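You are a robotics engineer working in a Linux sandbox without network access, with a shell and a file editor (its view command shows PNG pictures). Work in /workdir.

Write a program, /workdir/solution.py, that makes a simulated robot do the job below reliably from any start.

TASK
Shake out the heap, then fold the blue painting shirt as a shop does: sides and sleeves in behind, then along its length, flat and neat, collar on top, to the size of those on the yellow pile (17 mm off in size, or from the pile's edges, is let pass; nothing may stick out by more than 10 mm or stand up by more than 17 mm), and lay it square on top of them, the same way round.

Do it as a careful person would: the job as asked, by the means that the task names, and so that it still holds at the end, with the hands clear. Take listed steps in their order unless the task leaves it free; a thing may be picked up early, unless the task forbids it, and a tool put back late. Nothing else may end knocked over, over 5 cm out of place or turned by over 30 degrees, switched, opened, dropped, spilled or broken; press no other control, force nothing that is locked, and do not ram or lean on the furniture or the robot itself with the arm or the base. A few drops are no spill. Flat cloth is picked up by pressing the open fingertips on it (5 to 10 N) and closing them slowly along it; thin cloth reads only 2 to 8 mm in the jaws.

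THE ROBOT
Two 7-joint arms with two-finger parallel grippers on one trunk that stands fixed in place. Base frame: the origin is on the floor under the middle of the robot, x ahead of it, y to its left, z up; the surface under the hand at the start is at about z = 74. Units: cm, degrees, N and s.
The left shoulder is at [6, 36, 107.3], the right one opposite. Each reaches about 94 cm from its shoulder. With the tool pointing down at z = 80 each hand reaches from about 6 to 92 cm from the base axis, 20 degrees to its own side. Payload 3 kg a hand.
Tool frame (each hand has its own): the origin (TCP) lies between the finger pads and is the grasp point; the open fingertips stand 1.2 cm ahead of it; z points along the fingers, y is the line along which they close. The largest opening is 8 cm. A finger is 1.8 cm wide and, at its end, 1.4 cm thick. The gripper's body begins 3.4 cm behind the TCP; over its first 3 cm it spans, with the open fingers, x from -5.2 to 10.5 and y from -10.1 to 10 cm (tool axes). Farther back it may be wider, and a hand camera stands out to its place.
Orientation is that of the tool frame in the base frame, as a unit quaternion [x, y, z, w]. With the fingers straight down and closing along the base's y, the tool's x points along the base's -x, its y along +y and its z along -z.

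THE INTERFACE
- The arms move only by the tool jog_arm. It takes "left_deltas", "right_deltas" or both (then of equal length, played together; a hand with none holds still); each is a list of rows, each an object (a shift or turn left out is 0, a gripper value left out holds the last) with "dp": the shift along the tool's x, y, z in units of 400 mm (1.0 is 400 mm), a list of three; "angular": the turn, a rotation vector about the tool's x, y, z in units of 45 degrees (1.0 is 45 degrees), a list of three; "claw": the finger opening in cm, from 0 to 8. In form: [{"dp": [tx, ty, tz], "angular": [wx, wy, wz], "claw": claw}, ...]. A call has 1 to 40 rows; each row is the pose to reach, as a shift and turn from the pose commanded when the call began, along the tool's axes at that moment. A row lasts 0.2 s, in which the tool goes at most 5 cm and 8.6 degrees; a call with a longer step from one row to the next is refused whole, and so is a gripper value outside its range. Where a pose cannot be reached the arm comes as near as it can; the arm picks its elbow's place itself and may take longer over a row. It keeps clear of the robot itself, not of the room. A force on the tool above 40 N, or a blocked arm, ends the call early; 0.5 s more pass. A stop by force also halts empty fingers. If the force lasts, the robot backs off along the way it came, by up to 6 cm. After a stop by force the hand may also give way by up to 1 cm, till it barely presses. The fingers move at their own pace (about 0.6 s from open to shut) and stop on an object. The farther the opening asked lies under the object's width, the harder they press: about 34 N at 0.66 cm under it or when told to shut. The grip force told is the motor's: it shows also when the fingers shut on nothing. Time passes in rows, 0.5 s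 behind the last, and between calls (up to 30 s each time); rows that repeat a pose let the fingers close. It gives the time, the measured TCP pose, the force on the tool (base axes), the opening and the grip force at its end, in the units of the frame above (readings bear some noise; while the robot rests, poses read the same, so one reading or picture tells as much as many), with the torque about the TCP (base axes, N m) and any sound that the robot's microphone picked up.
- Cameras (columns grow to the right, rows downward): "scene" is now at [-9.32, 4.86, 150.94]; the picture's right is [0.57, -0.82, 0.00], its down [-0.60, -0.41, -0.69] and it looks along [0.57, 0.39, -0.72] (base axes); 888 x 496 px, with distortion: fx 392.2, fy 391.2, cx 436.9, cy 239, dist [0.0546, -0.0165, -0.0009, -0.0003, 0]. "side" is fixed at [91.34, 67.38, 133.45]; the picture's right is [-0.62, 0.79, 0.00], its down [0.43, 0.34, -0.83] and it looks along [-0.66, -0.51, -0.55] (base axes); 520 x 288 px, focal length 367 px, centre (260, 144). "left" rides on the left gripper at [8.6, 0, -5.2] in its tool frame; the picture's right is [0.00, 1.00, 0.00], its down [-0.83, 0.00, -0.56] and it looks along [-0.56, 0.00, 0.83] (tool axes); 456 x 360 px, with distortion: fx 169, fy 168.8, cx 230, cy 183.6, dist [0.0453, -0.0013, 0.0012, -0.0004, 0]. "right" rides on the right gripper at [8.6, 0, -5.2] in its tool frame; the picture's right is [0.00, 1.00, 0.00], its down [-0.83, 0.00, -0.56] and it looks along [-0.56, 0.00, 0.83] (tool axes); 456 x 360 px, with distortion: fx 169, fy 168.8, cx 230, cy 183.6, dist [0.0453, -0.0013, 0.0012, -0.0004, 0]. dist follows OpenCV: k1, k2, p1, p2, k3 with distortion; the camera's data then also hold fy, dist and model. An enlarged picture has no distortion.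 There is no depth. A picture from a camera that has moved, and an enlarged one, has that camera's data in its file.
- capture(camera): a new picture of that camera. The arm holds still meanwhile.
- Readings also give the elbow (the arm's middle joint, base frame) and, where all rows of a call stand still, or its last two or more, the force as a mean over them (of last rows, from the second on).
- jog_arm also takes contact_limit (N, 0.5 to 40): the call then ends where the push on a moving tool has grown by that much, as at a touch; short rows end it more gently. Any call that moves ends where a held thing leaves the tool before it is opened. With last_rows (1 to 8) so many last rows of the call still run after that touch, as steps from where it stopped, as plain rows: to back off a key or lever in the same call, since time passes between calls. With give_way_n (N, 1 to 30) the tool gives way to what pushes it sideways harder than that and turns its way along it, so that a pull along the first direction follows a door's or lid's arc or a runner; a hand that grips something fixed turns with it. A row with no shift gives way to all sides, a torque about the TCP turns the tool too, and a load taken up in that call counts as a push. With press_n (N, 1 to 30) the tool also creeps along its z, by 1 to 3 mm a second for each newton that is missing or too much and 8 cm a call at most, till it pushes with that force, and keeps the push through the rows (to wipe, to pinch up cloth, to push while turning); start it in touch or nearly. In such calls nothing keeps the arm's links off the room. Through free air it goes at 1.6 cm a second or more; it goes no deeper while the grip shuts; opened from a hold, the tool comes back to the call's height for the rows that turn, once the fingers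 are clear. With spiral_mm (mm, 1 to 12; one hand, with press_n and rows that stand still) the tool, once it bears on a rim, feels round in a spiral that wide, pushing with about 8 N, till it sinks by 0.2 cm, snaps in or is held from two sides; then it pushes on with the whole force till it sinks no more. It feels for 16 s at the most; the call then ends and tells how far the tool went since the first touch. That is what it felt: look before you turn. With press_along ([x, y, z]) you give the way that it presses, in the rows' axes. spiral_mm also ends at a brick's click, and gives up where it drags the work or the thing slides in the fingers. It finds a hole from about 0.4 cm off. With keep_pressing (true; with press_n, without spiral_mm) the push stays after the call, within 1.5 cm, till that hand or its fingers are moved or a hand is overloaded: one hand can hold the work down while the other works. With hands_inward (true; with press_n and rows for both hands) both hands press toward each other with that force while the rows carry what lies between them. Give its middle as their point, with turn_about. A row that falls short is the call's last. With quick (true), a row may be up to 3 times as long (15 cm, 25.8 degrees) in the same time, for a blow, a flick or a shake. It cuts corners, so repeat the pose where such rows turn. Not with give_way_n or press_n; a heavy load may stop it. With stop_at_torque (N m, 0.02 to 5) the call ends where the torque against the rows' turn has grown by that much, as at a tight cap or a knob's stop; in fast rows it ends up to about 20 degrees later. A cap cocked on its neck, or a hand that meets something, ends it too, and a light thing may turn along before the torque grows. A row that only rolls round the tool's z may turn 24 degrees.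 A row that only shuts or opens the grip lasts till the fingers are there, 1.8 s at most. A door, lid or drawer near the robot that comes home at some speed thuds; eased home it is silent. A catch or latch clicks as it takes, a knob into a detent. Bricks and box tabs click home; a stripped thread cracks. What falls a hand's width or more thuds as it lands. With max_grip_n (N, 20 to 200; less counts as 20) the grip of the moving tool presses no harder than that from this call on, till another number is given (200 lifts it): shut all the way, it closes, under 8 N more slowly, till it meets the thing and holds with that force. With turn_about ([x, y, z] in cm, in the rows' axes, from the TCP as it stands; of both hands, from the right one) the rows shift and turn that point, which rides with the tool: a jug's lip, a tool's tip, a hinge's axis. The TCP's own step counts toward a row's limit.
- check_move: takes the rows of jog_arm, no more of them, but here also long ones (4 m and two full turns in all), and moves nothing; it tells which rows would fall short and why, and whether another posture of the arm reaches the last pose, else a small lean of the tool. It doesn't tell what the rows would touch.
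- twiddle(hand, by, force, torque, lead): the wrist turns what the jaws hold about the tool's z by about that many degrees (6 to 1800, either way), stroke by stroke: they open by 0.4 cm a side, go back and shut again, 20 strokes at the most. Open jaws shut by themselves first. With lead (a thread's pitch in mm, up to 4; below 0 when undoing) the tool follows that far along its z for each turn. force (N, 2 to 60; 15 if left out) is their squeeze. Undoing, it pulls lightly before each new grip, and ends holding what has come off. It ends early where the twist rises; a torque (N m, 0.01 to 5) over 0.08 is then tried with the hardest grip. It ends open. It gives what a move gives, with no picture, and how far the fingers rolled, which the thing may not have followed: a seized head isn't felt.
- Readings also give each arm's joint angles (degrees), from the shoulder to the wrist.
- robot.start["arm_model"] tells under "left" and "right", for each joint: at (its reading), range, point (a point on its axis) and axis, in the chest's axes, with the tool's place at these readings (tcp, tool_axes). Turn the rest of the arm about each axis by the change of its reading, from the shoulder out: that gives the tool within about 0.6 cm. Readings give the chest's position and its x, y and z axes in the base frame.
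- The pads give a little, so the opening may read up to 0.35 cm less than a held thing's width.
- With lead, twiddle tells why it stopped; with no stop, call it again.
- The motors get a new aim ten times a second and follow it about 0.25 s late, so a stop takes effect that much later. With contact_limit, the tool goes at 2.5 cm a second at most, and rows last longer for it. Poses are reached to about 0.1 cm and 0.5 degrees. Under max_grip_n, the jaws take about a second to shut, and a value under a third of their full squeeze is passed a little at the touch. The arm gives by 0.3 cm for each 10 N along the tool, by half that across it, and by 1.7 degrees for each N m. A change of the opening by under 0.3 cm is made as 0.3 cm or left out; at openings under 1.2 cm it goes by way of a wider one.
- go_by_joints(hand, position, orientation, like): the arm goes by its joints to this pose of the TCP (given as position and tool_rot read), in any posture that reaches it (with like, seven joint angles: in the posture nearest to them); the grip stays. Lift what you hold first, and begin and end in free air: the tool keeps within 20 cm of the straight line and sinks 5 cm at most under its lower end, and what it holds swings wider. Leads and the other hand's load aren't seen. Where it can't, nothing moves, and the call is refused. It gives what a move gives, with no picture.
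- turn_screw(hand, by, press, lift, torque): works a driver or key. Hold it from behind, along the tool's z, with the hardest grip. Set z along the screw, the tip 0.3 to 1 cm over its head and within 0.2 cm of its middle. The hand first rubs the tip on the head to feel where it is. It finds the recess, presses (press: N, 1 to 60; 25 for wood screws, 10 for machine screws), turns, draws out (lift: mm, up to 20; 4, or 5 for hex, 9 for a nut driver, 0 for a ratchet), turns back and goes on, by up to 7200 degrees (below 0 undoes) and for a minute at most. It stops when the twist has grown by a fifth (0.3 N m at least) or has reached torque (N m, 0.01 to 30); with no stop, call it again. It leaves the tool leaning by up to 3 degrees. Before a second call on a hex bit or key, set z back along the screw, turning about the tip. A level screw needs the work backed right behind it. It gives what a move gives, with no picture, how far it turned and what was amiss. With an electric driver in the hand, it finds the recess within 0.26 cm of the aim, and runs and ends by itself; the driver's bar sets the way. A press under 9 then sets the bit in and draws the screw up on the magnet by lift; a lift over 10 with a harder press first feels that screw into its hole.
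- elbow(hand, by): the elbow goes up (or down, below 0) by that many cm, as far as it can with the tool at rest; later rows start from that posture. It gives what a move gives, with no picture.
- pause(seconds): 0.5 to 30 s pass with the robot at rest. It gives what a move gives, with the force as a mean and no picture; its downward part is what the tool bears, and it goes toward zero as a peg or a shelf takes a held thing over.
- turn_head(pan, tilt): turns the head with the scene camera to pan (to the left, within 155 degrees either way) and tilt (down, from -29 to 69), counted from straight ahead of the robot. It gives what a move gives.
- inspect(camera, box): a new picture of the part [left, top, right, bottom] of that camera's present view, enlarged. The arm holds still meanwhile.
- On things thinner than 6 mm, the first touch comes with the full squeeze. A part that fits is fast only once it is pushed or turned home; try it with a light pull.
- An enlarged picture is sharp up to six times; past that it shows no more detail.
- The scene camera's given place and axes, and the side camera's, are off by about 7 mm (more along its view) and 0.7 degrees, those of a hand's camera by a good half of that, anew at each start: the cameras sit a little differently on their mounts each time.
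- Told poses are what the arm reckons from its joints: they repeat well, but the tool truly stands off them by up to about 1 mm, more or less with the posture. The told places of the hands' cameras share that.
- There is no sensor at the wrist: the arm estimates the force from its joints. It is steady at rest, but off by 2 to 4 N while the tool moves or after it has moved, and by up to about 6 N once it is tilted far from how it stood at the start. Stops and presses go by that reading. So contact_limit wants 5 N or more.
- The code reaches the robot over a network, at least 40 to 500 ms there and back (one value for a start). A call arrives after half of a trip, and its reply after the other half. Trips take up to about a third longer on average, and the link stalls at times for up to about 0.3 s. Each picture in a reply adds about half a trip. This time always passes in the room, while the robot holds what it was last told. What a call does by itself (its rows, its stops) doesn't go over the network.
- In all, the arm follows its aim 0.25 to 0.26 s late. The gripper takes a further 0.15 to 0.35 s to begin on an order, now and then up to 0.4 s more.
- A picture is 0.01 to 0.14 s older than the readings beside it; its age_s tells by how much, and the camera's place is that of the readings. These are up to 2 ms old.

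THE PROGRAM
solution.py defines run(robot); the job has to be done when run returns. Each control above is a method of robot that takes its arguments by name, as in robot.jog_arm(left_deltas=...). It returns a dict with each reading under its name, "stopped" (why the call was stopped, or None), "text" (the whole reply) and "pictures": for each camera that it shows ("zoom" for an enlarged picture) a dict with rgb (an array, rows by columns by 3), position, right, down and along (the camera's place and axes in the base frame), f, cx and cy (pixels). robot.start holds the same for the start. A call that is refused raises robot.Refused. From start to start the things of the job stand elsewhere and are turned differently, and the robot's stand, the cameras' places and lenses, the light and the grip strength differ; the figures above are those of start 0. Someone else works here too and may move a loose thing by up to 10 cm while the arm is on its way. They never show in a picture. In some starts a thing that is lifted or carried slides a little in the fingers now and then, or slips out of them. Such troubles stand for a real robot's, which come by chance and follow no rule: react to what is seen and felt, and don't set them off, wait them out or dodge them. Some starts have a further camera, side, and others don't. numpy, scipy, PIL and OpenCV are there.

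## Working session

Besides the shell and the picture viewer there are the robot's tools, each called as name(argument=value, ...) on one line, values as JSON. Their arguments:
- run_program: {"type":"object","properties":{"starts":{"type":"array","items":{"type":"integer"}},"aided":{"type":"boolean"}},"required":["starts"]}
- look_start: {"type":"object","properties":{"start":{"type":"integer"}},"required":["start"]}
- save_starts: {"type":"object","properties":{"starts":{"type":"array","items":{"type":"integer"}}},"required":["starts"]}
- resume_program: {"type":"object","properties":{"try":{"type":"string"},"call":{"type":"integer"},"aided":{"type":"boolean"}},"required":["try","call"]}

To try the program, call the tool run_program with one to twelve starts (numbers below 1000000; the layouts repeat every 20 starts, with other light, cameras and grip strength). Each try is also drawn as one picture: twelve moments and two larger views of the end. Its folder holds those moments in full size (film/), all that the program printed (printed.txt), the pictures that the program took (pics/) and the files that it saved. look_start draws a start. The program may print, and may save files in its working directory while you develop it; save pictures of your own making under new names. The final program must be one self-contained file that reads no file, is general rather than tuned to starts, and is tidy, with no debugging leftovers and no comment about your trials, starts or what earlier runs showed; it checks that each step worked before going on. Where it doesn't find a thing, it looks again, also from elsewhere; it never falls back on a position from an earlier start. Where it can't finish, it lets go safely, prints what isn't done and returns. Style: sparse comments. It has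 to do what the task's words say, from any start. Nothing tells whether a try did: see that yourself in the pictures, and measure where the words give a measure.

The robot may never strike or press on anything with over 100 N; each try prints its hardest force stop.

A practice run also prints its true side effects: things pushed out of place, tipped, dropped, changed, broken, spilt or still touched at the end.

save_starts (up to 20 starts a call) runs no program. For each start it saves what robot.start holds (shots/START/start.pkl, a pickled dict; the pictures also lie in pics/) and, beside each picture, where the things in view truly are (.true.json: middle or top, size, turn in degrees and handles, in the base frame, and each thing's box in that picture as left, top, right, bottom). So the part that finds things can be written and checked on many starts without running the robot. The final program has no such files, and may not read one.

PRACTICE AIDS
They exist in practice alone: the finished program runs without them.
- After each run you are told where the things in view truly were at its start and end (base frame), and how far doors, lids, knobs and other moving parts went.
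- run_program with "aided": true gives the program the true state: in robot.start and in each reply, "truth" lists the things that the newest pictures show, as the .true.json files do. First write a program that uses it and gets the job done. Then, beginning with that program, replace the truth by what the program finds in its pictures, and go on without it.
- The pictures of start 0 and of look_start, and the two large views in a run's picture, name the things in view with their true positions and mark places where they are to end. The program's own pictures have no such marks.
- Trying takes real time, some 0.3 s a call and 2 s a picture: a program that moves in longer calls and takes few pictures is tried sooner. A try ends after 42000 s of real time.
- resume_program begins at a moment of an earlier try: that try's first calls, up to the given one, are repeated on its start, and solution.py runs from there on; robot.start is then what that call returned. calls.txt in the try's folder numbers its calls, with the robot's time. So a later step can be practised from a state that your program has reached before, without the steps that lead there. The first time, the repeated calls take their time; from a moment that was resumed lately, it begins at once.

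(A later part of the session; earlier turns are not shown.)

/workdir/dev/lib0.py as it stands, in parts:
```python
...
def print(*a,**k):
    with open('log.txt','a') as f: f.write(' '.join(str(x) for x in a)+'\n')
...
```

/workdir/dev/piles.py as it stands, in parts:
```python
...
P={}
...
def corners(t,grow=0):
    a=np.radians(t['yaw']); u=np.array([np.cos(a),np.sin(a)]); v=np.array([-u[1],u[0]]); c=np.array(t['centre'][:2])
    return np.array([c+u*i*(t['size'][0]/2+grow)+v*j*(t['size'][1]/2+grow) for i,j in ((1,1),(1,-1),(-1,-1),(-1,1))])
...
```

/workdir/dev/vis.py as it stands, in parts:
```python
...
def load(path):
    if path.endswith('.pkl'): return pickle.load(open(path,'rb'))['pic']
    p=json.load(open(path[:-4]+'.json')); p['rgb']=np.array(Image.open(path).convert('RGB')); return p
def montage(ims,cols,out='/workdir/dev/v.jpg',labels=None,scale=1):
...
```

View /workdir/dev/v.jpg

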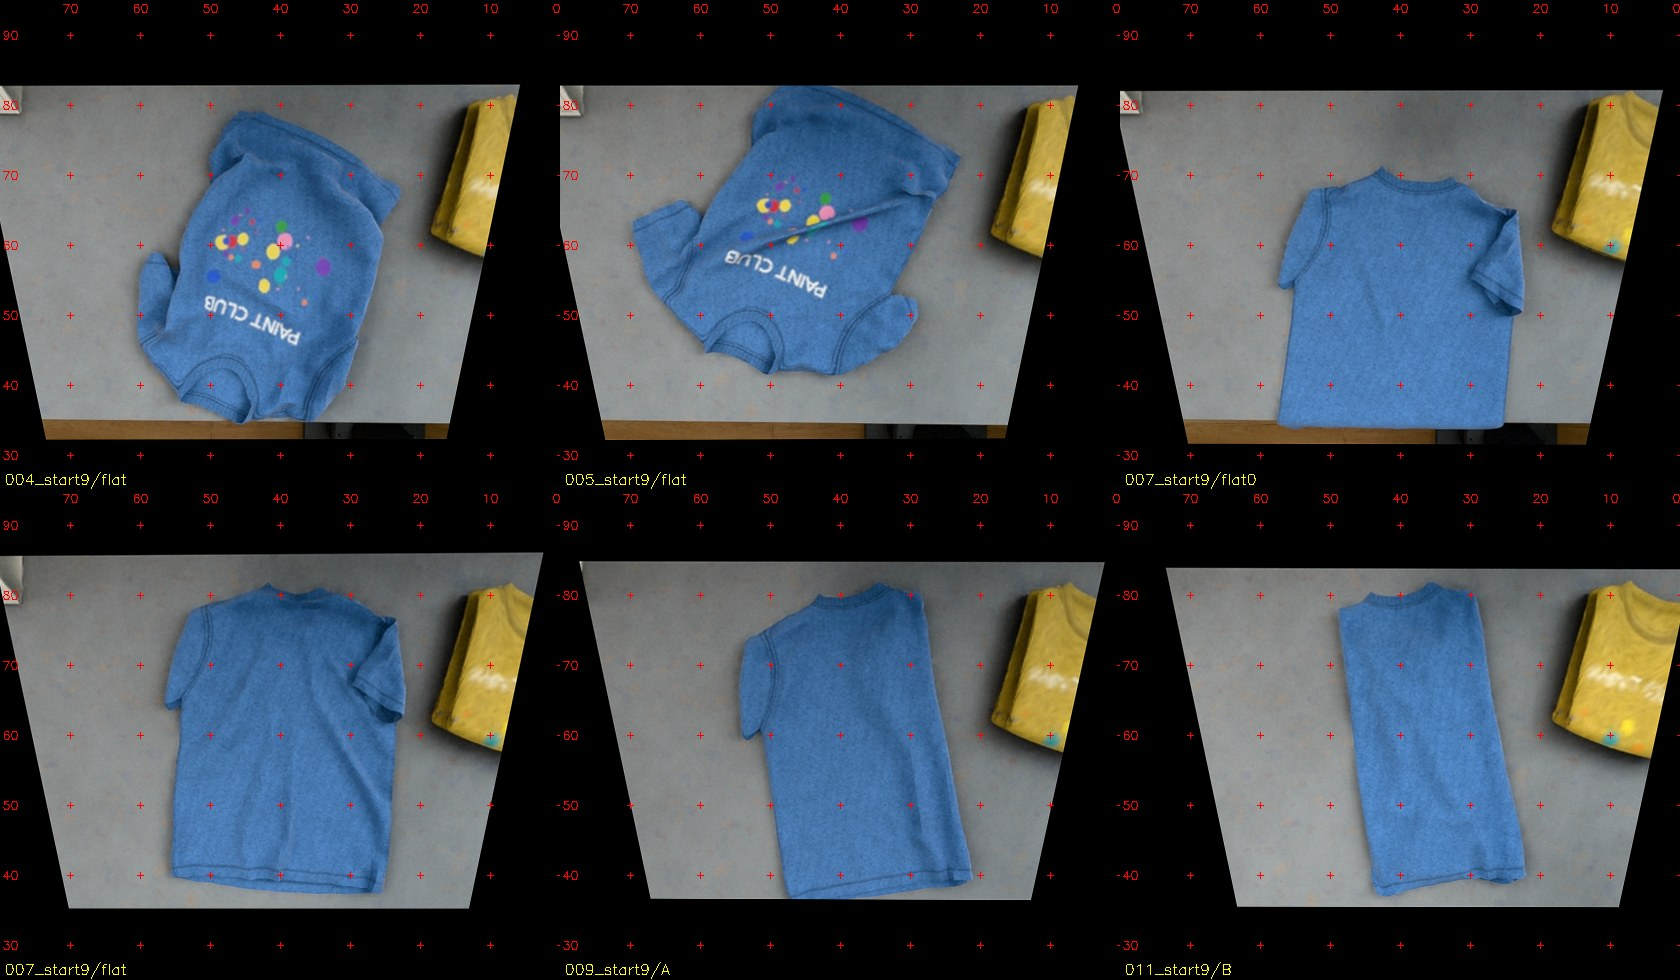

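```bash
cd /workdir/dev; python -c "
from vis import *
R='/workdir/runs/'
fs=['004_start9/hang','007_start9/hang','003_start9/s3s','014_start9/M_up','014_start9/M','014_start9/M_s']
ims=[load(R+f+'.pkl')['rgb'] for f in fs]
print([i.shape for i in ims])
ims=[cv2.resize(i,(600,int(600*i.shape[0]/i.shape[1]))) for i in ims]
montage(ims,3,labels=fs)
for f in fs:
    d=pickle.load(open(R+f+'.pkl','rb')); print(f,d['st']['left_position'],d['st']['right_position'],d['st']['left_elbow'],d['st'].get('head pan, tilt'))
"; python - <<'E'
import pickle
for k in range(20):
    s=pickle.load(open(f'/workdir/shots/{k}/start.pkl','rb'))
    print(k,s['left_position'],s['right_position'],s['head pan, tilt'],s['pictures']['scene']['position'].round(1) if hasattr(s['pictures']['scene']['position'],'round') else s['pictures']['scene']['position'],round(s['pictures']['scene']['f']),round(s['pictures']['left']['f']),list(s['pictures']),s['chest position'])
print(s.keys())
E
```

```text
[(498, 888, 3), (498, 888, 3), (498, 888, 3), (498, 888, 3), (360, 456, 3), (498, 888, 3)]
004_start9/hang [65.04, 43.88, 121.65] [58.13, 26.05, 121.69] [14.39, 38.59, 138.71] [26.1, 40.1]
007_start9/hang [48.13, 49.12, 121.55] [43.95, 25.99, 121.7] [4.79, 27.7, 138.9] [26.1, 40.1]
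003_start9/s3s [65.9, 52.2, 112.14] [65.95, 14.01, 112.1] [19.3, 41.3, 136.6] [26.1, 40.1]
014_start9/M_up [81.32, 12.07, 103.52] [77.18, -3.32, 103.14] [30.79, 33.18, 128.3] [26.1, 40.1]
014_start9/M [69.14, 8.05, 100.14] [54.94, -17.98, 102.03] [33.99, 29.22, 122.69] [26.1, 40.1]
014_start9/M_s [54.96, 25.0, 102.01] [54.92, -17.93, 102.05] [11.2, 32.59, 139.4] [26.1, 40.1]
0 [46.2, 48.58, 109.49] [40.85, 3.53, 110.91] [34.4, 46.3] [ -9.3   4.9 150.9] 392 169 ['scene', 'right', 'left', 'side'] [0.0, -0.0, 107.32]
1 [38.43, 45.7, 101.31] [62.81, 1.83, 111.01] [23.6, 45.7] [ -8.5   3.5 151. ] 309 169 ['scene', 'right', 'left', 'side'] [0.01, -0.0, 107.31]
2 [39.9, 54.03, 102.7] [40.62, 5.96, 106.07] [47.9, 36.1] [-10.1   7.  152.5] 313 169 ['scene', 'right', 'left', 'side'] [0.01, 0.01, 107.31]
3 [34.91, 46.8, 104.01] [57.16, 1.04, 106.1] [24.6, 45.8] [ -8.5   3.6 151. ] 336 169 ['scene', 'right', 'left', 'side'] [0.01, 0.01, 107.29]
4 [37.68, 55.61, 104.58] [47.86, 7.59, 100.47] [26.0, 45.4] [ -8.6   3.8 151.1] 309 169 ['scene', 'right', 'left', 'side'] [-0.01, -0.0, 107.3]
5 [31.67, 43.89, 107.88] [51.99, 1.15, 106.92] [31.4, 45.4] [ -9.    4.5 151.1] 394 169 ['scene', 'right', 'left', 'side'] [-0.01, -0.0, 107.32]
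6 [32.95, 47.46, 110.11] [48.49, 2.37, 104.58] [27.3, 44.4] [ -8.6   4.  151.2] 381 169 ['scene', 'right', 'left', 'side'] [-0.0, -0.01, 107.31]
7 [35.01, 43.33, 103.76] [40.58, 6.13, 108.31] [25.8, 44.2] [ -8.5   3.8 151.2] 342 169 ['scene', 'right', 'left', 'side'] [-0.0, -0.01, 107.29]
8 [34.06, 52.22, 105.96] [40.39, 7.29, 110.81] [21.8, 47.0] [ -8.5   3.2 150.8] 363 169 ['scene', 'right', 'left', 'side'] [0.01, 0.0, 107.31]
9 [34.41, 46.86, 107.76] [40.5, 6.88, 110.48] [30.6, 45.3] [ -8.7   4.5 150.9] 390 169 ['scene', 'right', 'left', 'side'] [0.01, -0.01, 107.31]
10 [37.96, 56.04, 105.86] [47.86, 7.86, 103.27] [21.5, 46.2] [ -8.4   3.2 151. ] 367 169 ['scene', 'right', 'left', 'side'] [-0.0, 0.01, 107.28]
11 [32.43, 41.55, 108.72] [40.52, 6.57, 107.22] [25.9, 45.0] [ -8.6   3.8 151.1] 384 169 ['scene', 'right', 'left', 'side'] [0.0, -0.01, 107.28]
12 [38.38, 53.57, 102.64] [63.04, 4.5, 101.37] [26.4, 45.2] [ -8.6   3.9 151.1] 422 169 ['scene', 'right', 'left', 'side'] [-0.0, 0.01, 107.29]
13 [37.32, 54.1, 107.05] [53.18, 10.73, 103.53] [29.9, 44.5] [ -8.8   4.4 151.2] 412 169 ['scene', 'right', 'left', 'side'] [-0.01, -0.0, 107.29]
14 [34.57, 42.18, 106.59] [40.92, 3.36, 108.25] [24.4, 45.4] [ -8.5   3.6 151.1] 396 169 ['scene', 'right', 'left', 'side'] [-0.0, 0.0, 107.31]
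15 [43.36, 54.21, 102.04] [47.87, 8.14, 102.11] [39.4, 49.1] [-10.    5.3 150.5] 406 169 ['scene', 'right', 'left', 'side'] [-0.02, -0.01, 107.32]
16 [44.54, 51.23, 109.99] [53.81, 4.0, 108.17] [28.1, 45.0] [ -8.7   4.1 151.1] 306 169 ['scene', 'right', 'left', 'side'] [-0.01, 0.0, 107.31]
17 [37.64, 54.33, 107.05] [48.45, 2.86, 106.94] [27.0, 44.4] [ -8.6   4.  151.2] 314 169 ['scene', 'right', 'left', 'side'] [-0.0, 0.01, 107.3]
18 [34.32, 51.13, 106.85] [57.11, 3.51, 103.45] [23.3, 46.1] [ -8.5   3.4 151. ] 324 169 ['scene', 'right', 'left', 'side'] [0.01, -0.01, 107.31]
19 [37.22, 39.73, 108.57] [48.09, 6.61, 103.13] [24.1, 46.3] [ -8.6   3.5 150.9] 305 169 ['scene', 'right', 'left', 'side'] [-0.0, -0.0, 107.29]
dict_keys(['stopped', 'text', 'time_s', 'left_position', 'left_tool_rot', 'left_contact_force', 'left_ft_torque', 'left_grip_width', 'left_finger_force', 'left_joint angles', 'left_elbow', 'right_position', 'right_tool_rot', 'right_contact_force', 'right_ft_torque', 'right_grip_width', 'right_finger_force', 'right_joint angles', 'right_elbow', 'chest position', 'chest axes', 'head pan, tilt', 'pictures', 'arm_model'])
```

View /workdir/dev/v.jpg

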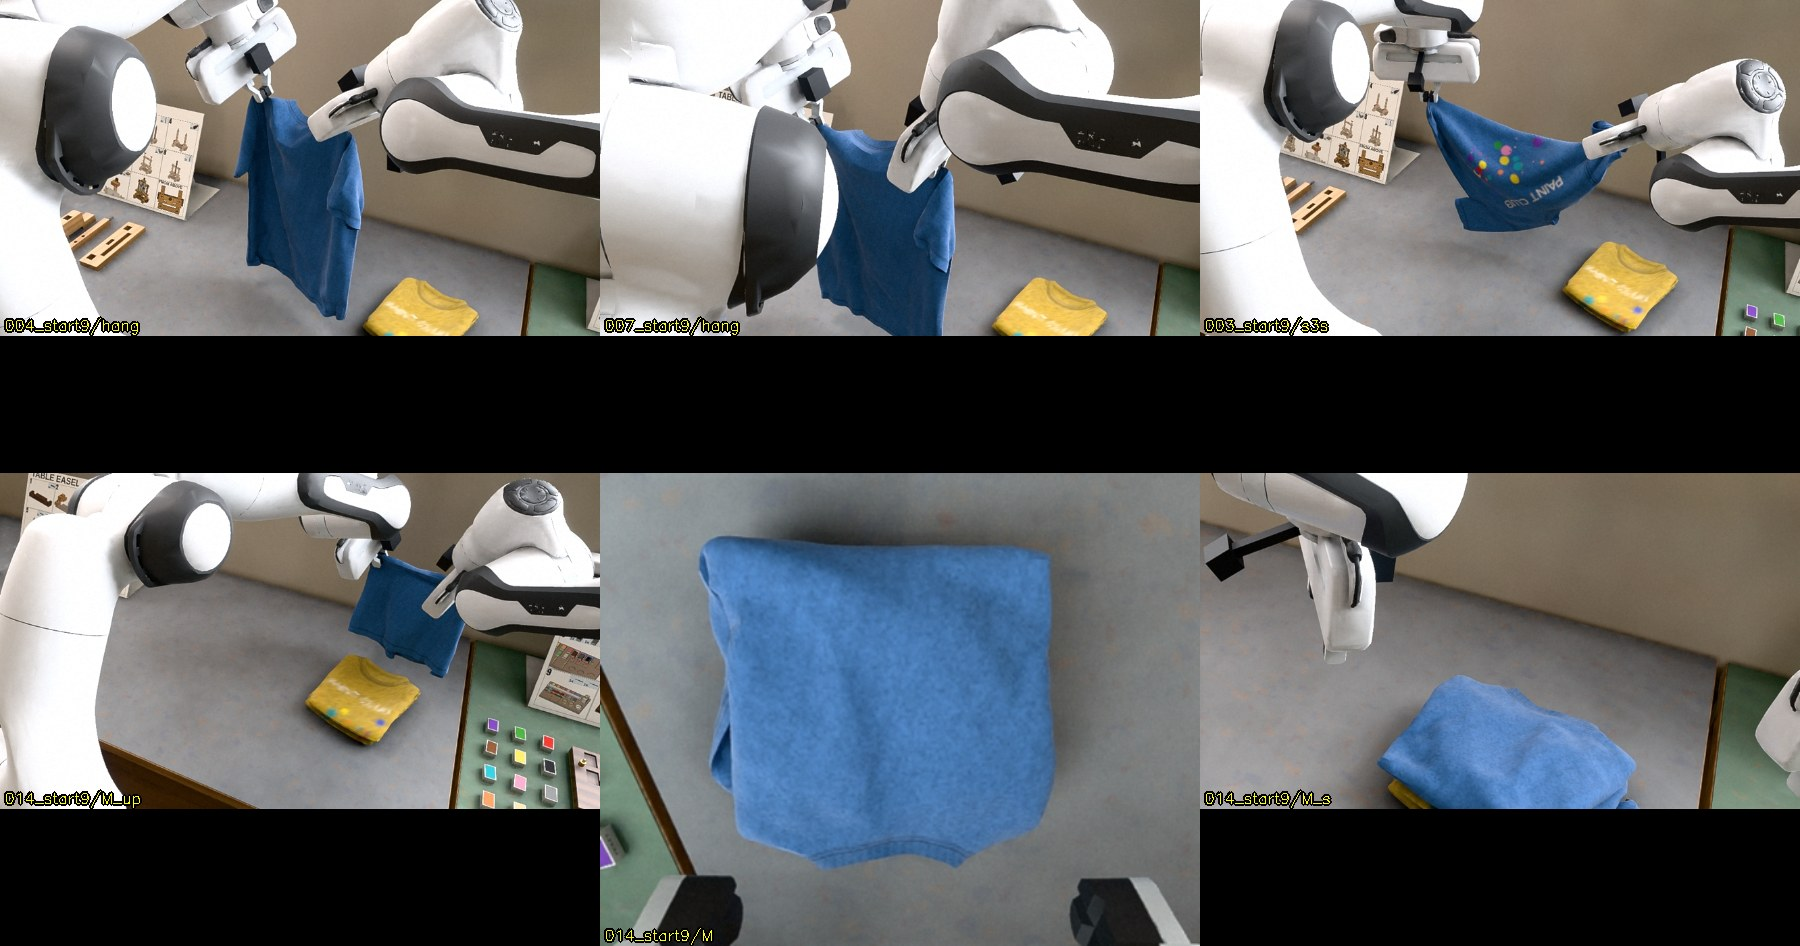

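```bash
cd /workdir/runs; for r in 011 012 013 014; do echo == $r; cat ${r}_start9/log.txt | cut -c1-200 | head -34; done; python - <<'E'
import pickle,glob
for f in sorted(glob.glob('/workdir/runs/00[3479]_start9/*.pkl')):
    d=pickle.load(open(f,'rb'))['st']; print(f[14:],d['time_s'],d['left_position'],d['left_joint angles'],d['right_position'],d['right_joint angles'])
s=pickle.load(open('/workdir/shots/0/start.pkl','rb')); print(s['arm_model']['right']['range'])
E
```

```text
== 011
[go] t=138.5 real=5 stop=None l:[72.1 46.  99.9] F[-2.1, 0.6, 0.0] w8.0 r:[ 35.   -5.  100.1] F[-1.2, -0.5, -0.5] w7.95
      q [-7.5, 24.6, -1.2, 95.2, 0.2, 60.4, 0.2] [-72.9, 30.2, 120.8, 145.5, -31.5, 55.5, 51.0]
[joints] t=142.2 real=13 stop=None l:[72.1 46.  99.9] F[-1.1, 0.9, -0.5] w8.0 r:[42. 22. 88.] F[-1.3, -1.1, -0.5] w7.95
      q [-7.5, 24.6, -1.2, 95.2, 0.2, 60.4, 0.2] [31.8, 40.9, 31.3, 94.5, -25.7, 52.0, 53.2]
OK? (45, 0, 25, 22, 20, 0) every row is in reach
[go] t=143.9 real=18 stop=None l:[72.1 46.  99.9] F[-1.2, 0.8, -0.5] w3.51 r:[42. 22. 88.] F[-1.1, -1.2, -0.6] w3.55
      q [-7.5, 24.6, -1.2, 95.2, 0.2, 60.4, 0.2] [31.8, 40.9, 31.4, 94.5, -25.8, 52.0, 53.2]
[B down] t=146.8 real=34 stop=None l:[74.9 46.8 76.1] F[-0.6, 1.2, 0.4] w3.51 r:[38.3 41.3 76.4] F[-1.8, -0.2, 0.8] w3.55
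      q [-9.6, 51.1, 0.8, 88.6, -0.8, 40.2, -0.1] [59.9, 76.2, 18.2, 47.8, -41.8, 43.8, 55.3]
[B shut] t=149.3 real=77 stop=None l:[75.  46.9 75.5] F[-0.3, 0.2, 6.7] w0.38 r:[38.5 41.5 75.8] F[-0.8, -1.2, 7.1] w0.18
      q [-9.8, 52.0, 0.9, 88.0, -0.6, 39.7, -0.3] [60.5, 78.7, 18.2, 44.0, -41.2, 44.5, 54.1]
   truth B_gl [[39.5, 25.1, 74.2], [36.7, 45.0, 75.2], [66.8, 50.1, 74.1], [71.0, 37.6, 74.3]] [80.1, 39.3, 74.6] 76.5 0.72
   truth B_gr [[39.5, 25.1, 74.2], [36.7, 45.0, 75.2], [66.8, 50.1, 74.1], [71.0, 37.6, 74.3]] [80.1, 39.3, 74.6] 76.5 0.72
[B up] t=151.8 real=132 stop=None l:[77.6 32.6 90.6] F[-1.5, 1.7, -0.2] w0.38 r:[40.6 26.4 91.9] F[0.3, 0.3, 1.4] w0.18
      q [1.4, 39.9, 1.7, 84.4, -1.8, 56.1, 12.4] [17.2, 45.8, 39.4, 113.0, -40.4, -12.1, 50.7]
   truth B_up [[39.5, 25.2, 74.2], [40.1, 29.8, 86.8], [71.7, 34.3, 77.2], [71.0, 37.6, 74.4]] [81.1, 33.5, 80.8] 91.3 0.27
   truth B_ul [[39.5, 25.2, 74.2], [40.2, 30.1, 86.9], [71.7, 34.7, 77.2], [71.0, 37.6, 74.4]] [81.3, 32.6, 80.8] 91.3 0.27
[B lay] t=154.7 real=193 stop=None l:[75.4 47.5 76.6] F[-0.3, -1.0, 1.9] w0.38 r:[38.4 41.6 77.2] F[-1.0, -0.5, 2.0] w0.18
      q [-9.9, 51.3, 0.6, 87.3, -0.6, 41.0, -0.5] [50.4, 74.0, 26.6, 58.8, -35.5, 27.4, 49.6]
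   truth B_hl [[39.6, 25.1, 74.2], [38.9, 39.4, 74.2], [71.5, 36.1, 75.3], [70.8, 37.9, 74.1]] [80.2, 39.4, 74.4] 76.9 0.57
   truth B_hr [[39.6, 25.1, 74.2], [38.9, 39.4, 74.2], [71.5, 36.1, 75.3], [70.8, 37.9, 74.1]] [80.2, 39.3, 74.4] 76.9 0.57
[open] t=156.6 real=225 stop=None l:[75.1 49.4 84.6] F[-1.3, 0.3, -0.6] w3.48 r:[38.1 43.6 85.6] F[0.0, -0.9, 0.0] w3.48
      q [-11.5, 42.8, 0.6, 89.1, -0.2, 48.2, -2.3] [51.1, 67.7, 28.5, 57.6, -32.6, 34.9, 48.4]
   truth B_ol [[39.6, 25.1, 74.2], [38.9, 39.0, 74.2], [71.5, 36.0, 75.3], [70.8, 37.9, 74.1]] [80.3, 39.3, 74.4] 76.9 0.59
   truth B_or [[39.6, 25.1, 74.2], [38.9, 39.0, 74.2], [71.5, 36.0, 75.3], [70.8, 37.9, 74.1]] [80.3, 39.3, 74.4] 76.9 0.59
[go] t=160.1 real=236 stop=None l:[75.2 49.4 99.6] F[-1.3, 1.5, -0.3] w7.95 r:[55.3 -8.  99.9] F[-0.9, -1.2, 0.0] w8.0
      q [-11.4, 31.4, 0.5, 84.9, -0.1, 63.5, -2.3] [-14.4, 11.0, 45.4, 119.7, -9.5, 53.1, 16.0]
[look] t=162.0 real=243 stop=None l:[ 65.4  35.9 108.3] F[-2.0, 0.5, 0.6] w7.95 r:[55.2 -8.  99.9] F[-1.2, -0.5, 0.2] w8.0
      q [-3.8, 20.2, 4.6, 86.9, -1.5, 91.8, 1.1] [-14.3, 11.0, 45.4, 119.6, -9.7, 53.2, 16.1]
   truth B [[39.6, 25.1, 74.2], [38.9, 39.0, 74.2], [71.5, 36.0, 75.3], [70.8, 37.9, 74.1]] [80.3, 39.3, 74.4] 76.9 0.59
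== 012
[go] t=165.1 real=6 stop=None l:[58.  50.1 97.9] F[-1.1, 1.2, -0.4] w4.95 r:[56.  15.1 92. ] F[-0.8, -0.7, 0.1] w4.99
      q [-18.6, 5.1, 3.5, 126.7, -0.3, 48.4, -96.9] [5.1, 44.0, 46.3, 97.0, -32.9, 40.9, -14.7]
OK? mid every row is in reach
[down] t=167.2 real=15 stop=None l:[57.9 43.8 77.1] F[-1.9, 1.7, -0.4] w4.95 r:[60.  28.5 77.1] F[-1.0, -0.2, 0.5] w4.99
      q [-20.1, 29.8, 10.0, 129.4, 17.8, 23.2, -110.3] [30.1, 79.7, 37.3, 49.9, -33.7, 40.1, -21.4]
[mid shut] t=170.8 real=87 stop=None l:[57.9 43.8 75.6] F[-2.7, 1.1, 4.8] w0.0 r:[60.  28.7 75.9] F[-1.2, -2.2, 6.3] w0.0
      q [-20.2, 32.2, 10.1, 128.5, 17.6, 21.8, -110.6] [31.5, 82.4, 37.1, 46.0, -33.2, 40.5, -22.6]
   truth M_gl [[39.7, 25.1, 74.2], [39.0, 39.0, 74.2], [71.4, 36.0, 75.3], [70.8, 37.9, 74.1]] [80.3, 39.3, 74.4] 76.9 0.58
   truth M_gr [[39.7, 25.1, 74.2], [38.9, 39.0, 74.2], [71.4, 36.0, 75.3], [70.8, 37.9, 74.1]] [80.3, 39.3, 74.4] 76.9 0.58
== 013
[go] t=166.0 real=20 stop=None l:[57.9 43.8 75.9] F[0.4, 0.8, 1.1] w4.95 r:[55.3 -8.  99.9] F[-0.5, -0.8, 0.8] w8.0
      q [-17.9, 31.3, 7.8, 129.6, -12.4, 20.2, -81.9] [-14.3, 11.0, 45.4, 119.6, -9.7, 53.2, 16.2]
[a] t=176.2 real=184 stop=None l:[58.  43.8 75.5] F[0.3, 2.1, 7.1] w0.4 r:[55.2 -8.  99.9] F[-1.0, -0.2, 0.9] w8.0
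      q [-18.2, 32.0, 8.0, 129.3, -12.4, 19.5, -82.1] [-14.3, 10.9, 45.4, 119.7, -9.7, 53.2, 16.1]
   truth ag [[39.6, 25.1, 74.2], [40.1, 40.4, 74.2], [70.7, 36.5, 75.4], [70.4, 38.2, 74.1]] [78.6, 41.0, 74.3] 77.0 0.56
[go] t=177.1 real=198 stop=None l:[57.8 43.8 79.2] F[-0.9, 1.5, 0.4] w0.39 r:[55.3 -8.  99.9] F[-1.3, -0.4, 1.4] w8.0
      q [-19.9, 26.3, 10.1, 131.2, -10.9, 23.6, -83.4] [-14.3, 10.9, 45.4, 119.7, -9.6, 53.2, 16.1]
   truth au [[39.6, 25.1, 74.2], [40.1, 40.4, 74.2], [70.7, 36.5, 75.4], [70.3, 38.2, 74.1]] [78.6, 41.1, 74.3] 79.2 0.56
[go] t=178.0 real=213 stop=None l:[58.  43.7 76.6] F[-1.5, 0.1, 0.7] w0.39 r:[55.2 -8.  99.9] F[-1.7, -1.2, 0.9] w8.0
      q [-18.9, 30.4, 8.9, 129.7, -12.2, 21.0, -82.3] [-14.3, 10.9, 45.4, 119.7, -9.7, 53.2, 16.1]
[go] t=179.6 real=234 stop=None l:[57.9 43.7 82.3] F[0.4, 0.7, 0.3] w3.99 r:[55.3 -8.  99.9] F[-2.0, -0.4, 0.3] w8.0
      q [-21.3, 21.9, 11.9, 131.8, -9.3, 27.5, -84.4] [-14.3, 10.9, 45.4, 119.6, -9.6, 53.2, 16.1]
[go] t=181.5 real=245 stop=None l:[60.  28.8 76. ] F[-0.3, 1.2, 0.4] w8.0 r:[55.3 -8.  99.9] F[-0.7, -0.2, 0.2] w8.0
      q [-4.4, 33.4, 10.4, 125.5, -16.0, 22.5, -63.4] [-14.3, 10.9, 45.3, 119.7, -9.6, 53.2, 16.1]
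[b] t=190.7 real=432 stop=None l:[60.1 28.8 75.7] F[-0.5, -0.1, 10.2] w0.78 r:[55.2 -8.  99.9] F[-1.3, -0.5, 0.7] w8.0
      q [-4.1, 33.9, 9.9, 125.4, -16.4, 21.4, -62.9] [-14.3, 10.9, 45.3, 119.7, -9.6, 53.2, 16.1]
   truth bg [[43.5, 24.3, 74.2], [40.3, 39.2, 74.2], [68.8, 35.3, 75.3], [69.1, 37.0, 74.1]] [77.4, 37.7, 74.3] 77.9 0.51
[go] t=191.7 real=452 stop=None l:[60.  28.9 79.3] F[-0.5, 0.4, 0.0] w0.75 r:[55.2 -8.  99.9] F[-0.6, -0.8, 0.0] w8.0
      q [-5.9, 28.6, 12.1, 127.2, -14.7, 25.2, -64.3] [-14.3, 10.9, 45.3, 119.7, -9.6, 53.2, 16.1]
   truth bu [[43.6, 24.3, 74.2], [40.3, 39.2, 74.2], [68.5, 35.2, 75.4], [68.8, 36.8, 74.1]] [77.1, 37.2, 74.3] 81.3 0.51
[go] t=192.6 real=466 stop=None l:[60.1 28.8 76.7] F[-0.8, 0.2, 1.2] w0.75 r:[55.2 -8.  99.9] F[-0.4, -1.2, 0.1] w8.0
      q [-4.7, 32.4, 10.7, 125.8, -16.1, 22.8, -63.3] [-14.3, 10.9, 45.3, 119.7, -9.6, 53.2, 16.1]
[go] t=194.2 real=484 stop=None l:[60.1 28.9 82.7] F[-1.5, 0.0, 0.6] w4.05 r:[55.3 -8.  99.9] F[0.0, 0.1, -0.3] w8.0
      q [-7.5, 24.0, 14.2, 127.9, -12.8, 29.1, -65.8] [-14.3, 10.9, 45.3, 119.7, -9.6, 53.2, 16.1]
[go] t=196.3 real=493 stop=None l:[44.9 42.2 76.1] F[-2.4, 0.1, -0.1] w8.0 r:[55.2 -8.  99.9] F[-0.7, 0.5, -1.0] w8.0
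      q [-44.0, 23.2, 30.5, 152.6, 20.4, 10.0, -118.4] [-14.3, 10.8, 45.3, 119.7, -9.6, 53.1, 16.1]
[c] t=203.9 real=599 stop=None l:[45.  42.2 75.7] F[-0.3, 0.9, 5.9] w0.46 r:[55.2 -8.  99.9] F[-0.3, 0.5, -0.7] w8.0
      q [-42.9, 24.2, 29.3, 152.1, 19.5, 9.5, -117.6] [-14.2, 10.9, 45.3, 119.7, -9.6, 53.2, 16.1]
   truth cg [[43.2, 24.3, 74.2], [43.0, 40.0, 74.1], [68.8, 35.3, 75.4], [68.9, 36.9, 74.1]] [77.5, 37.6, 74.3] 78.0 0.5
[go] t=204.8 real=618 stop=None l:[44.8 42.1 79.3] F[-1.0, 0.4, -0.8] w0.46 r:[55.2 -8.  99.9] F[-1.2, 0.3, 0.0] w8.0
      q [-47.0, 16.2, 34.3, 154.1, 22.3, 15.6, -117.9] [-14.2, 10.9, 45.3, 119.7, -9.6, 53.2, 16.1]
   truth cu [[43.1, 24.4, 74.2], [44.7, 40.2, 75.8], [68.8, 35.3, 75.4], [68.9, 36.9, 74.1]] [77.5, 37.7, 74.3] 81.1 0.5
[go] t=205.7 real=632 stop=None l:[45.  42.2 76.8] F[-0.8, -1.3, 0.7] w0.46 r:[55.2 -8.  99.9] F[-1.2, 0.4, -0.2] w8.0
      q [-44.5, 21.9, 31.0, 152.6, 19.4, 11.4, -117.0] [-14.2, 10.8, 45.3, 119.7, -9.6, 53.1, 16.1]
== 014
[go] t=165.1 real=9 stop=None l:[58.  50.1 97.9] F[-1.6, 1.2, 1.0] w7.15 r:[56.1 15.  92.1] F[-1.1, -0.9, -0.2] w7.2
      q [-18.6, 5.1, 3.5, 126.8, -0.2, 48.3, -97.3] [5.0, 43.9, 46.2, 97.0, -32.9, 40.9, -14.5]
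OK? mid every row is in reach
[down] t=167.4 real=59 stop=None l:[57.9 43.8 76.5] F[-2.0, 2.0, 0.2] w7.15 r:[59.8 28.5 76.4] F[-1.0, -0.3, 0.9] w7.2
      q [-18.1, 30.5, 8.4, 129.7, 10.6, 21.0, -103.3] [30.3, 80.3, 37.0, 49.8, -33.9, 39.2, -21.5]
[mid shut] t=176.6 real=635 stop=None l:[58.  43.8 75.6] F[-1.6, 1.6, 9.9] w0.43 r:[60.  28.9 75.8] F[-0.7, -1.0, 9.9] w0.7
      q [-17.5, 32.0, 7.9, 128.9, 10.0, 20.2, -102.7] [32.1, 82.7, 36.7, 45.3, -33.1, 40.4, -22.5]
   truth M_gl [[42.7, 25.1, 74.2], [41.6, 39.7, 74.2], [69.0, 36.2, 75.3], [68.5, 38.2, 74.1]] [77.2, 39.2, 74.3] 77.6 0.5
   truth M_gr [[42.7, 25.1, 74.2], [41.6, 39.7, 74.2], [69.0, 36.2, 75.3], [68.5, 38.2, 74.1]] [77.2, 39.2, 74.3] 77.6 0.5
[up] t=181.9 real=965 stop=None l:[ 81.3  12.1 103.5] F[-1.2, -1.0, -1.3] w0.4 r:[ 77.2  -3.3 103.1] F[-1.8, 0.7, 0.7] w0.7
      q [-0.3, 36.0, 20.4, 83.0, 7.0, 38.7, -99.8] [-1.0, 35.8, 31.9, 88.8, -40.5, 33.9, -17.7]
   truth M_up [[75.3, -7.0, 84.3], [79.7, 12.3, 84.5], [81.5, 4.9, 89.2], [78.4, 2.6, 89.2]] [82.5, 4.0, 84.0] 104.8 0.13
   truth M_ul [[75.2, -7.1, 84.4], [79.2, 12.6, 84.7], [81.3, 5.1, 89.3], [78.2, 2.7, 89.2]] [82.4, 4.2, 84.1] 104.9 0.13
   truth M_ur [[76.2, -7.4, 84.4], [79.8, 12.4, 84.6], [81.8, 5.0, 89.3], [78.7, 2.6, 89.2]] [83.3, 3.9, 84.1] 104.9 0.13
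[lay] t=186.6 real=1241 stop=None l:[62.1 17.2 81. ] F[-0.8, -0.9, 0.1] w0.4 r:[57.8  1.8 80.8] F[0.0, 0.6, 2.5] w0.7
      q [-23.0, 42.4, 39.5, 134.2, 6.6, -20.6, -116.6] [30.8, 35.7, 3.9, 112.3, -105.1, 19.4, 64.1]
   truth M_hl [[70.7, -7.7, 74.8], [78.2, 12.2, 78.5], [74.1, 6.5, 79.3], [71.3, 4.3, 80.4]] [78.8, 4.7, 78.7] 82.5 0.32
   truth M_hr [[70.7, -7.7, 74.8], [78.2, 12.2, 78.5], [74.1, 6.5, 79.3], [71.3, 4.3, 80.4]] [78.8, 4.7, 78.7] 82.5 0.32
[open] t=189.3 real=1324 stop=None l:[58.4 18.2 89.9] F[-0.8, 0.7, 1.2] w3.01 r:[54.   2.9 89.8] F[-1.1, 0.3, 1.2] w3.0
      q [-39.0, 26.1, 54.6, 145.8, 2.9, -14.3, -107.4] [31.5, 21.1, 6.5, 122.6, -89.8, 20.9, 51.0]
   truth M_ol [[71.2, -6.7, 74.2], [78.2, 12.1, 78.5], [74.1, 6.4, 79.1], [71.3, 4.2, 80.4]] [78.8, 4.5, 78.7] 81.7 0.34
   truth M_or [[71.2, -6.7, 74.2], [78.2, 12.1, 78.5], [74.1, 6.4, 79.1], [71.3, 4.2, 80.4]] [78.8, 4.5, 78.7] 81.7 0.34
[go] t=191.9 real=1335 stop=None l:[ 55.  25. 102.] F[-2.1, 0.0, 0.7] w8.0 r:[ 54.9 -17.9 102. ] F[-0.1, 0.3, 0.2] w8.0
      q [-30.5, -6.0, 42.6, 131.7, 5.2, 52.7, -50.9] [7.4, -1.2, 12.8, 127.9, 0.3, 53.1, -19.9]
   truth M_s [[71.2, -6.7, 74.2], [78.2, 12.1, 78.5], [74.1, 6.4, 79.1], [71.3, 4.2, 80.4]] [78.8, 4.5, 78.7] 81.7 0.34
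[look] t=194.2 real=1348 stop=None l:[ 69.1   8.  100.1] F[-2.7, -0.1, 0.9] w8.0 r:[ 54.9 -18.  102. ] F[0.0, 0.7, -0.4] w8.0
      q [4.4, 49.3, 33.7, 58.5, -20.0, 97.0, 17.0] [7.5, -1.2, 12.8, 127.9, 0.2, 53.1, -19.8]
   truth M [[71.2, -6.7, 74.2], [78.2, 12.1, 78.5], [74.1, 6.4, 79.1], [71.3, 4.2, 80.4]] [78.8, 4.5, 78.7] 81.7 0.34
003_start9/g1.pkl 24.6 [49.98, 50.1, 91.42] [-21.0, 0.6, 3.2, 144.3, -0.1, 35.1, -17.9] [46.97, 28.26, 75.78] [62.5, 64.4, -7.8, 64.1, 9.0, 51.8, 46.5]
003_start9/g2.pkl 45.6 [38.64, 43.3, 75.5] [-18.4, 18.1, 0.2, 163.1, -20.5, -1.2, 22.1] [42.03, 17.12, 100.01] [20.7, 16.7, 31.3, 132.3, -20.2, -11.0, 13.8]
003_start9/s1r.pkl 11.8 [48.26, 28.16, 135.08] [-9.8, -32.7, 14.6, 113.9, 6.7, 77.9, 4.0] [34.95, -14.99, 109.99] [46.2, -48.0, -13.1, 160.9, -2.3, 48.0, -3.2]
003_start9/s1s.pkl 11.8 [48.26, 28.16, 135.08] [-9.8, -32.7, 14.6, 113.9, 6.7, 77.9, 4.0] [34.95, -14.99, 109.99] [46.2, -48.0, -13.1, 160.9, -2.3, 48.0, -3.2]
003_start9/s2l.pkl 34.1 [50.02, 71.95, 112.07] [-35.9, 22.0, -13.6, 81.1, 22.9, 107.7, -118.6] [42.04, 32.08, 141.61] [65.3, 13.8, -3.9, 81.7, -4.4, 15.0, 10.6]
003_start9/s2s.pkl 34.1 [50.02, 71.95, 112.07] [-35.9, 22.0, -13.6, 81.1, 22.9, 107.7, -118.6] [42.04, 32.08, 141.61] [65.3, 13.8, -3.9, 81.7, -4.4, 15.0, 10.6]
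003_start9/s3a.pkl 48.7 [50.02, 49.88, 117.85] [-35.4, -18.5, 15.6, 121.8, 5.1, 76.5, -2.1] [50.07, 12.01, 118.0] [-45.0, 23.0, 95.4, 120.8, -20.5, 19.2, 3.7]
003_start9/s3s.pkl 53.3 [65.9, 52.2, 112.14] [-32.1, 11.8, 18.6, 96.5, -3.3, 72.5, 7.0] [65.95, 14.01, 112.1] [-1.5, 32.2, 45.4, 97.9, -34.1, 11.0, 4.7]
003_start9/t1.pkl 18.0 [50.0, 50.08, 91.48] [-21.0, 0.6, 3.2, 144.3, 0.0, 35.0, -18.0] [42.05, 17.91, 100.1] [60.0, 21.2, -4.2, 100.3, 1.7, 58.7, 0.3]
003_start9/t1s.pkl 18.0 [50.0, 50.08, 91.48] [-21.0, 0.6, 3.2, 144.3, 0.0, 35.0, -18.0] [42.05, 17.91, 100.1] [60.0, 21.2, -4.2, 100.3, 1.7, 58.7, 0.3]
003_start9/t2.pkl 39.9 [41.89, 50.1, 99.94] [-29.2, -23.0, 8.0, 153.9, 3.7, 48.9, -24.4] [42.06, 17.1, 100.08] [20.4, 16.6, 31.6, 132.2, -20.3, -10.8, 13.8]
003_start9/t2s.pkl 39.9 [41.89, 50.1, 99.94] [-29.2, -23.0, 8.0, 153.9, 3.7, 48.9, -24.4] [42.06, 17.1, 100.08] [20.4, 16.6, 31.6, 132.2, -20.3, -10.8, 13.8]
003_start9/t3.pkl 64.2 [61.91, 41.93, 120.1] [-26.7, 22.0, 29.0, 69.7, -10.3, 115.8, 0.6] [35.06, -14.99, 110.05] [5.1, -39.5, 26.6, 147.1, 17.6, 70.6, -20.3]
003_start9/t3s.pkl 64.2 [61.91, 41.93, 120.1] [-26.7, 22.0, 29.0, 69.7, -10.3, 115.8, 0.6] [35.06, -14.99, 110.05] [5.1, -39.5, 26.6, 147.1, 17.6, 70.6, -20.3]
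003_start9/t3z.pkl 64.2 [61.91, 41.93, 120.1] [-26.7, 22.0, 29.0, 69.7, -10.3, 115.8, 0.6] [35.06, -14.99, 110.05] [5.1, -39.5, 26.6, 147.1, 17.6, 70.6, -20.3]
004_start9/flat.pkl 96.9 [63.54, 45.03, 110.29] [-45.4, 23.5, 46.0, 87.3, -16.3, 95.6, 2.4] [35.11, -10.06, 108.01] [13.6, -31.6, 25.6, 145.4, 14.7, 64.1, -10.9]
004_start9/flatw.pkl 96.9 [63.54, 45.03, 110.29] [-45.4, 23.5, 46.0, 87.3, -16.3, 95.6, 2.4] [35.11, -10.06, 108.01] [13.6, -31.6, 25.6, 145.4, 14.7, 64.1, -10.9]
004_start9/gl.pkl 74.3 [60.46, 29.24, 75.69] [-30.9, 45.8, 33.9, 111.7, -9.0, 47.2, -128.6] [46.34, 14.64, 75.84] [40.0, 44.9, 4.5, 109.1, -70.2, 2.1, 66.6]
004_start9/gr.pkl 74.3 [60.46, 29.24, 75.69] [-30.9, 45.8, 33.9, 111.7, -9.0, 47.2, -128.6] [46.34, 14.64, 75.84] [40.0, 44.9, 4.5, 109.1, -70.2, 2.1, 66.6]
004_start9/hang.pkl 81.0 [65.04, 43.88, 121.65] [-51.8, 1.3, 37.5, 99.5, 24.3, 73.8, -134.9] [58.13, 26.05, 121.69] [9.1, 37.9, 55.2, 76.7, -24.8, 36.2, -8.3]
004_start9/laid.pkl 87.5 [44.13, 56.78, 76.69] [-59.9, 29.2, 25.2, 133.5, 2.0, 41.3, -148.8] [37.19, 39.04, 76.39] [53.4, 66.5, 17.1, 71.7, -36.5, 17.9, 21.4]
007_start9/flat.pkl 109.8 [66.41, 42.07, 110.33] [-11.3, 22.9, 7.7, 80.1, -3.9, 96.2, -3.3] [34.97, -4.92, 99.92] [8.1, -19.8, 38.9, 146.8, 16.4, 50.0, 14.4]
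007_start9/flat0.pkl 93.2 [62.36, 42.13, 110.28] [-16.6, 14.6, 12.5, 92.5, -4.2, 91.9, -3.4] [34.95, -4.92, 99.92] [8.0, -19.8, 38.9, 146.8, 16.4, 50.0, 14.4]
007_start9/hang.pkl 79.4 [48.13, 49.12, 121.55] [-55.9, -26.6, 25.9, 122.2, 26.0, 82.5, -137.0] [43.95, 25.99, 121.7] [19.5, 25.3, 51.4, 79.4, -26.4, 63.1, -10.0]
007_start9/laid.pkl 85.7 [66.01, 49.67, 76.9] [-30.9, 39.3, 17.2, 117.4, 15.8, 15.3, -129.6] [63.88, 26.53, 76.84] [32.0, 79.0, 29.4, 49.0, -40.1, 34.6, -26.2]
009_start9/A.pkl 136.4 [66.39, 39.9, 108.28] [-4.5, 22.1, 1.4, 84.0, -1.5, 92.5, -3.1] [34.99, -5.02, 100.1] [-72.9, 30.2, 120.8, 145.5, -31.5, 55.5, 50.9]
009_start9/A_gl.pkl 123.2 [76.6, 28.73, 75.49] [-1.0, 54.3, 8.4, 84.2, -10.4, 42.1, 8.2] [39.57, 30.74, 75.46] [45.0, 65.2, 27.1, 69.3, -31.6, 52.5, 81.0]
009_start9/A_gr.pkl 123.2 [76.6, 28.73, 75.49] [-1.0, 54.3, 8.4, 84.2, -10.4, 42.1, 8.2] [39.57, 30.74, 75.46] [45.0, 65.2, 27.1, 69.3, -31.6, 52.5, 81.0]
009_start9/A_hl.pkl 129.8 [78.13, 29.11, 76.39] [11.1, 60.1, -2.5, 70.2, -19.7, 58.3, 31.4] [41.11, 22.65, 76.48] [23.0, 55.1, 34.6, 102.5, -34.5, 19.2, 63.2]
009_start9/A_hr.pkl 129.8 [78.13, 29.11, 76.39] [11.1, 60.1, -2.5, 70.2, -19.7, 58.3, 31.4] [41.11, 22.65, 76.48] [23.0, 55.1, 34.6, 102.5, -34.5, 19.2, 63.2]
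009_start9/A_ol.pkl 131.7 [78.49, 27.13, 84.84] [12.5, 52.6, -2.0, 70.5, -18.6, 65.6, 30.2] [41.49, 20.67, 84.94] [15.1, 44.1, 42.1, 110.1, -29.3, 24.2, 60.4]
009_start9/A_or.pkl 131.7 [78.49, 27.13, 84.84] [12.5, 52.6, -2.0, 70.5, -18.6, 65.6, 30.2] [41.49, 20.67, 84.94] [15.1, 44.1, 42.1, 110.1, -29.3, 24.2, 60.4]
009_start9/A_ul.pkl 126.1 [73.61, 55.64, 98.8] [-7.4, 32.0, -5.6, 86.6, -18.9, 62.5, 6.8] [36.46, 49.07, 98.79] [47.6, 72.3, 48.6, 44.8, -23.5, 36.3, 56.7]
009_start9/A_up.pkl 126.1 [73.61, 55.64, 98.8] [-7.4, 32.0, -5.6, 86.6, -18.9, 62.5, 6.8] [36.46, 49.07, 98.79] [47.6, 72.3, 48.6, 44.8, -23.5, 36.3, 56.7]
[[-164.0, 164.0], [-99.0, 99.0], [-164.0, 164.0], [6.0, 174.0], [-164.0, 164.0], [-33.0, 179.0], [-209.0, 119.0]]
```

```bash
cd /workdir/dev; cat > lay_search.py <<'E'
from piles import P,corners
import numpy as np, cv2
def unit(a): return np.array([np.cos(np.radians(a)),np.sin(np.radians(a))])
S=np.array([6,-36.])
def dist(C,p): return -cv2.pointPolygonTest(C.astype(np.float32),tuple(map(float,p)),True)
def maxlean(r): return np.interp(r,[79,83,86],[0,15,30])
for k,t in P.items():
    C=corners(t,.7); best=None
    for psi in range(-10,31,2):
        u,v=unit(psi),unit(psi+90)
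        x0=max(37,37+17*np.sin(np.radians(psi)))
        for y0 in np.arange(14,30,.5):
            h=np.array([x0,y0])
            if min(dist(C,h+u*s) for s in range(0,44,2))<2: continue
            rb=np.linalg.norm(h+v*16.6+u-S); m=h+u*20.5+v*1.7; rm=np.linalg.norm(m-S)
            cam=dist(C,m+unit(psi+250)*10.3)
            lim=83.5 if cam>2 else 81
            mar=min(83.5-rb,lim-rm)
            if best is None or mar>best[0]: best=(round(mar,1),psi,round(x0,1),y0,round(rb,1),round(rm,1),round(cam,1))
            break
    print(k,t['centre'][:2],t['yaw']+90,'ymax',C[:,1].max().round(1),best)
E
python lay_search.py
```

```text
0 [59.2, 10.1] 23.0 ymax 24.2 (np.float64(-1.4), 2, np.float64(37.6), np.float64(25.5), np.float64(84.4), np.float64(82.4), -1.1)
1 [68.3, 8.8] 4.0 ymax 19.8 (np.float64(2.7), 4, np.float64(38.2), np.float64(19.0), np.float64(78.5), np.float64(78.3), 0.2)
2 [56.6, 4.0] -31.0 ymax 19.0 (np.float64(2.9), 0, 37, np.float64(21.0), np.float64(80.3), np.float64(78.1), -3.8)
3 [64.2, 7.7] -2.0 ymax 18.3 (np.float64(3.3), 0, 37, np.float64(20.5), np.float64(79.8), np.float64(77.7), -1.8)
4 [51.2, 3.4] 3.0 ymax 14.2 (np.float64(6.2), 0, 37, np.float64(16.5), np.float64(76.1), np.float64(74.8), -5.2)
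5 [63.9, 7.5] 3.0 ymax 18.3 (np.float64(3.5), 2, np.float64(37.6), np.float64(19.0), np.float64(78.5), np.float64(77.5), -3.3)
6 [51.2, 1.7] -11.0 ymax 14.0 (np.float64(7.0), -4, 37, np.float64(16.5), np.float64(76.5), np.float64(73.8), -4.2)
7 [61.8, -0.9] 6.0 ymax 10.5 (np.float64(8.5), -2, 37, np.float64(14.0), np.float64(74.1), np.float64(72.5), -3.0)
8 [58.3, 9.6] -17.0 ymax 22.9 (np.float64(-0.4), 0, 37, np.float64(25.0), np.float64(83.9), np.float64(81.1), -4.3)
9 [68.7, 7.2] -16.0 ymax 20.3 (np.float64(3.2), 4, np.float64(38.2), np.float64(21.0), np.float64(80.3), np.float64(79.8), 2.3)
10 [62.6, 5.8] 5.0 ymax 17.0 (np.float64(4.5), 4, np.float64(38.2), np.float64(16.5), np.float64(76.2), np.float64(76.5), -5.6)
11 [64.4, 0.3] 3.0 ymax 11.1 (np.float64(8.1), -2, 37, np.float64(14.5), np.float64(74.6), np.float64(72.9), -1.7)
12 [51.5, 1.3] -7.0 ymax 12.9 (np.float64(7.9), -4, 37, np.float64(15.5), np.float64(75.6), np.float64(73.1), -4.9)
13 [66.2, 7.1] -27.0 ymax 21.7 (np.float64(0.9), 0, 37, np.float64(23.5), np.float64(82.6), np.float64(80.0), 2.6)
14 [62.4, 2.3] -1.0 ymax 12.7 (np.float64(7.3), 0, 37, np.float64(15.0), np.float64(74.8), np.float64(73.7), -3.6)
15 [63.7, 7.3] 13.0 ymax 19.9 (np.float64(2.4), 12, np.float64(40.5), np.float64(15.0), np.float64(74.7), np.float64(78.6), -5.7)
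16 [57.8, 6.7] -3.0 ymax 17.5 (np.float64(4.0), 0, 37, np.float64(19.5), np.float64(78.9), np.float64(77.0), -5.5)
17 [62.8, 8.9] 23.0 ymax 23.0 (np.float64(-0.3), 2, np.float64(37.6), np.float64(24.0), np.float64(83.0), np.float64(81.3), 0.1)
18 [61.0, 8.0] -11.0 ymax 20.3 (np.float64(1.8), 0, 37, np.float64(22.5), np.float64(81.6), np.float64(79.2), -4.0)
19 [64.8, 0.6] -11.0 ymax 12.9 (np.float64(7.3), 0, 37, np.float64(15.0), np.float64(74.8), np.float64(73.7), -0.3)
```

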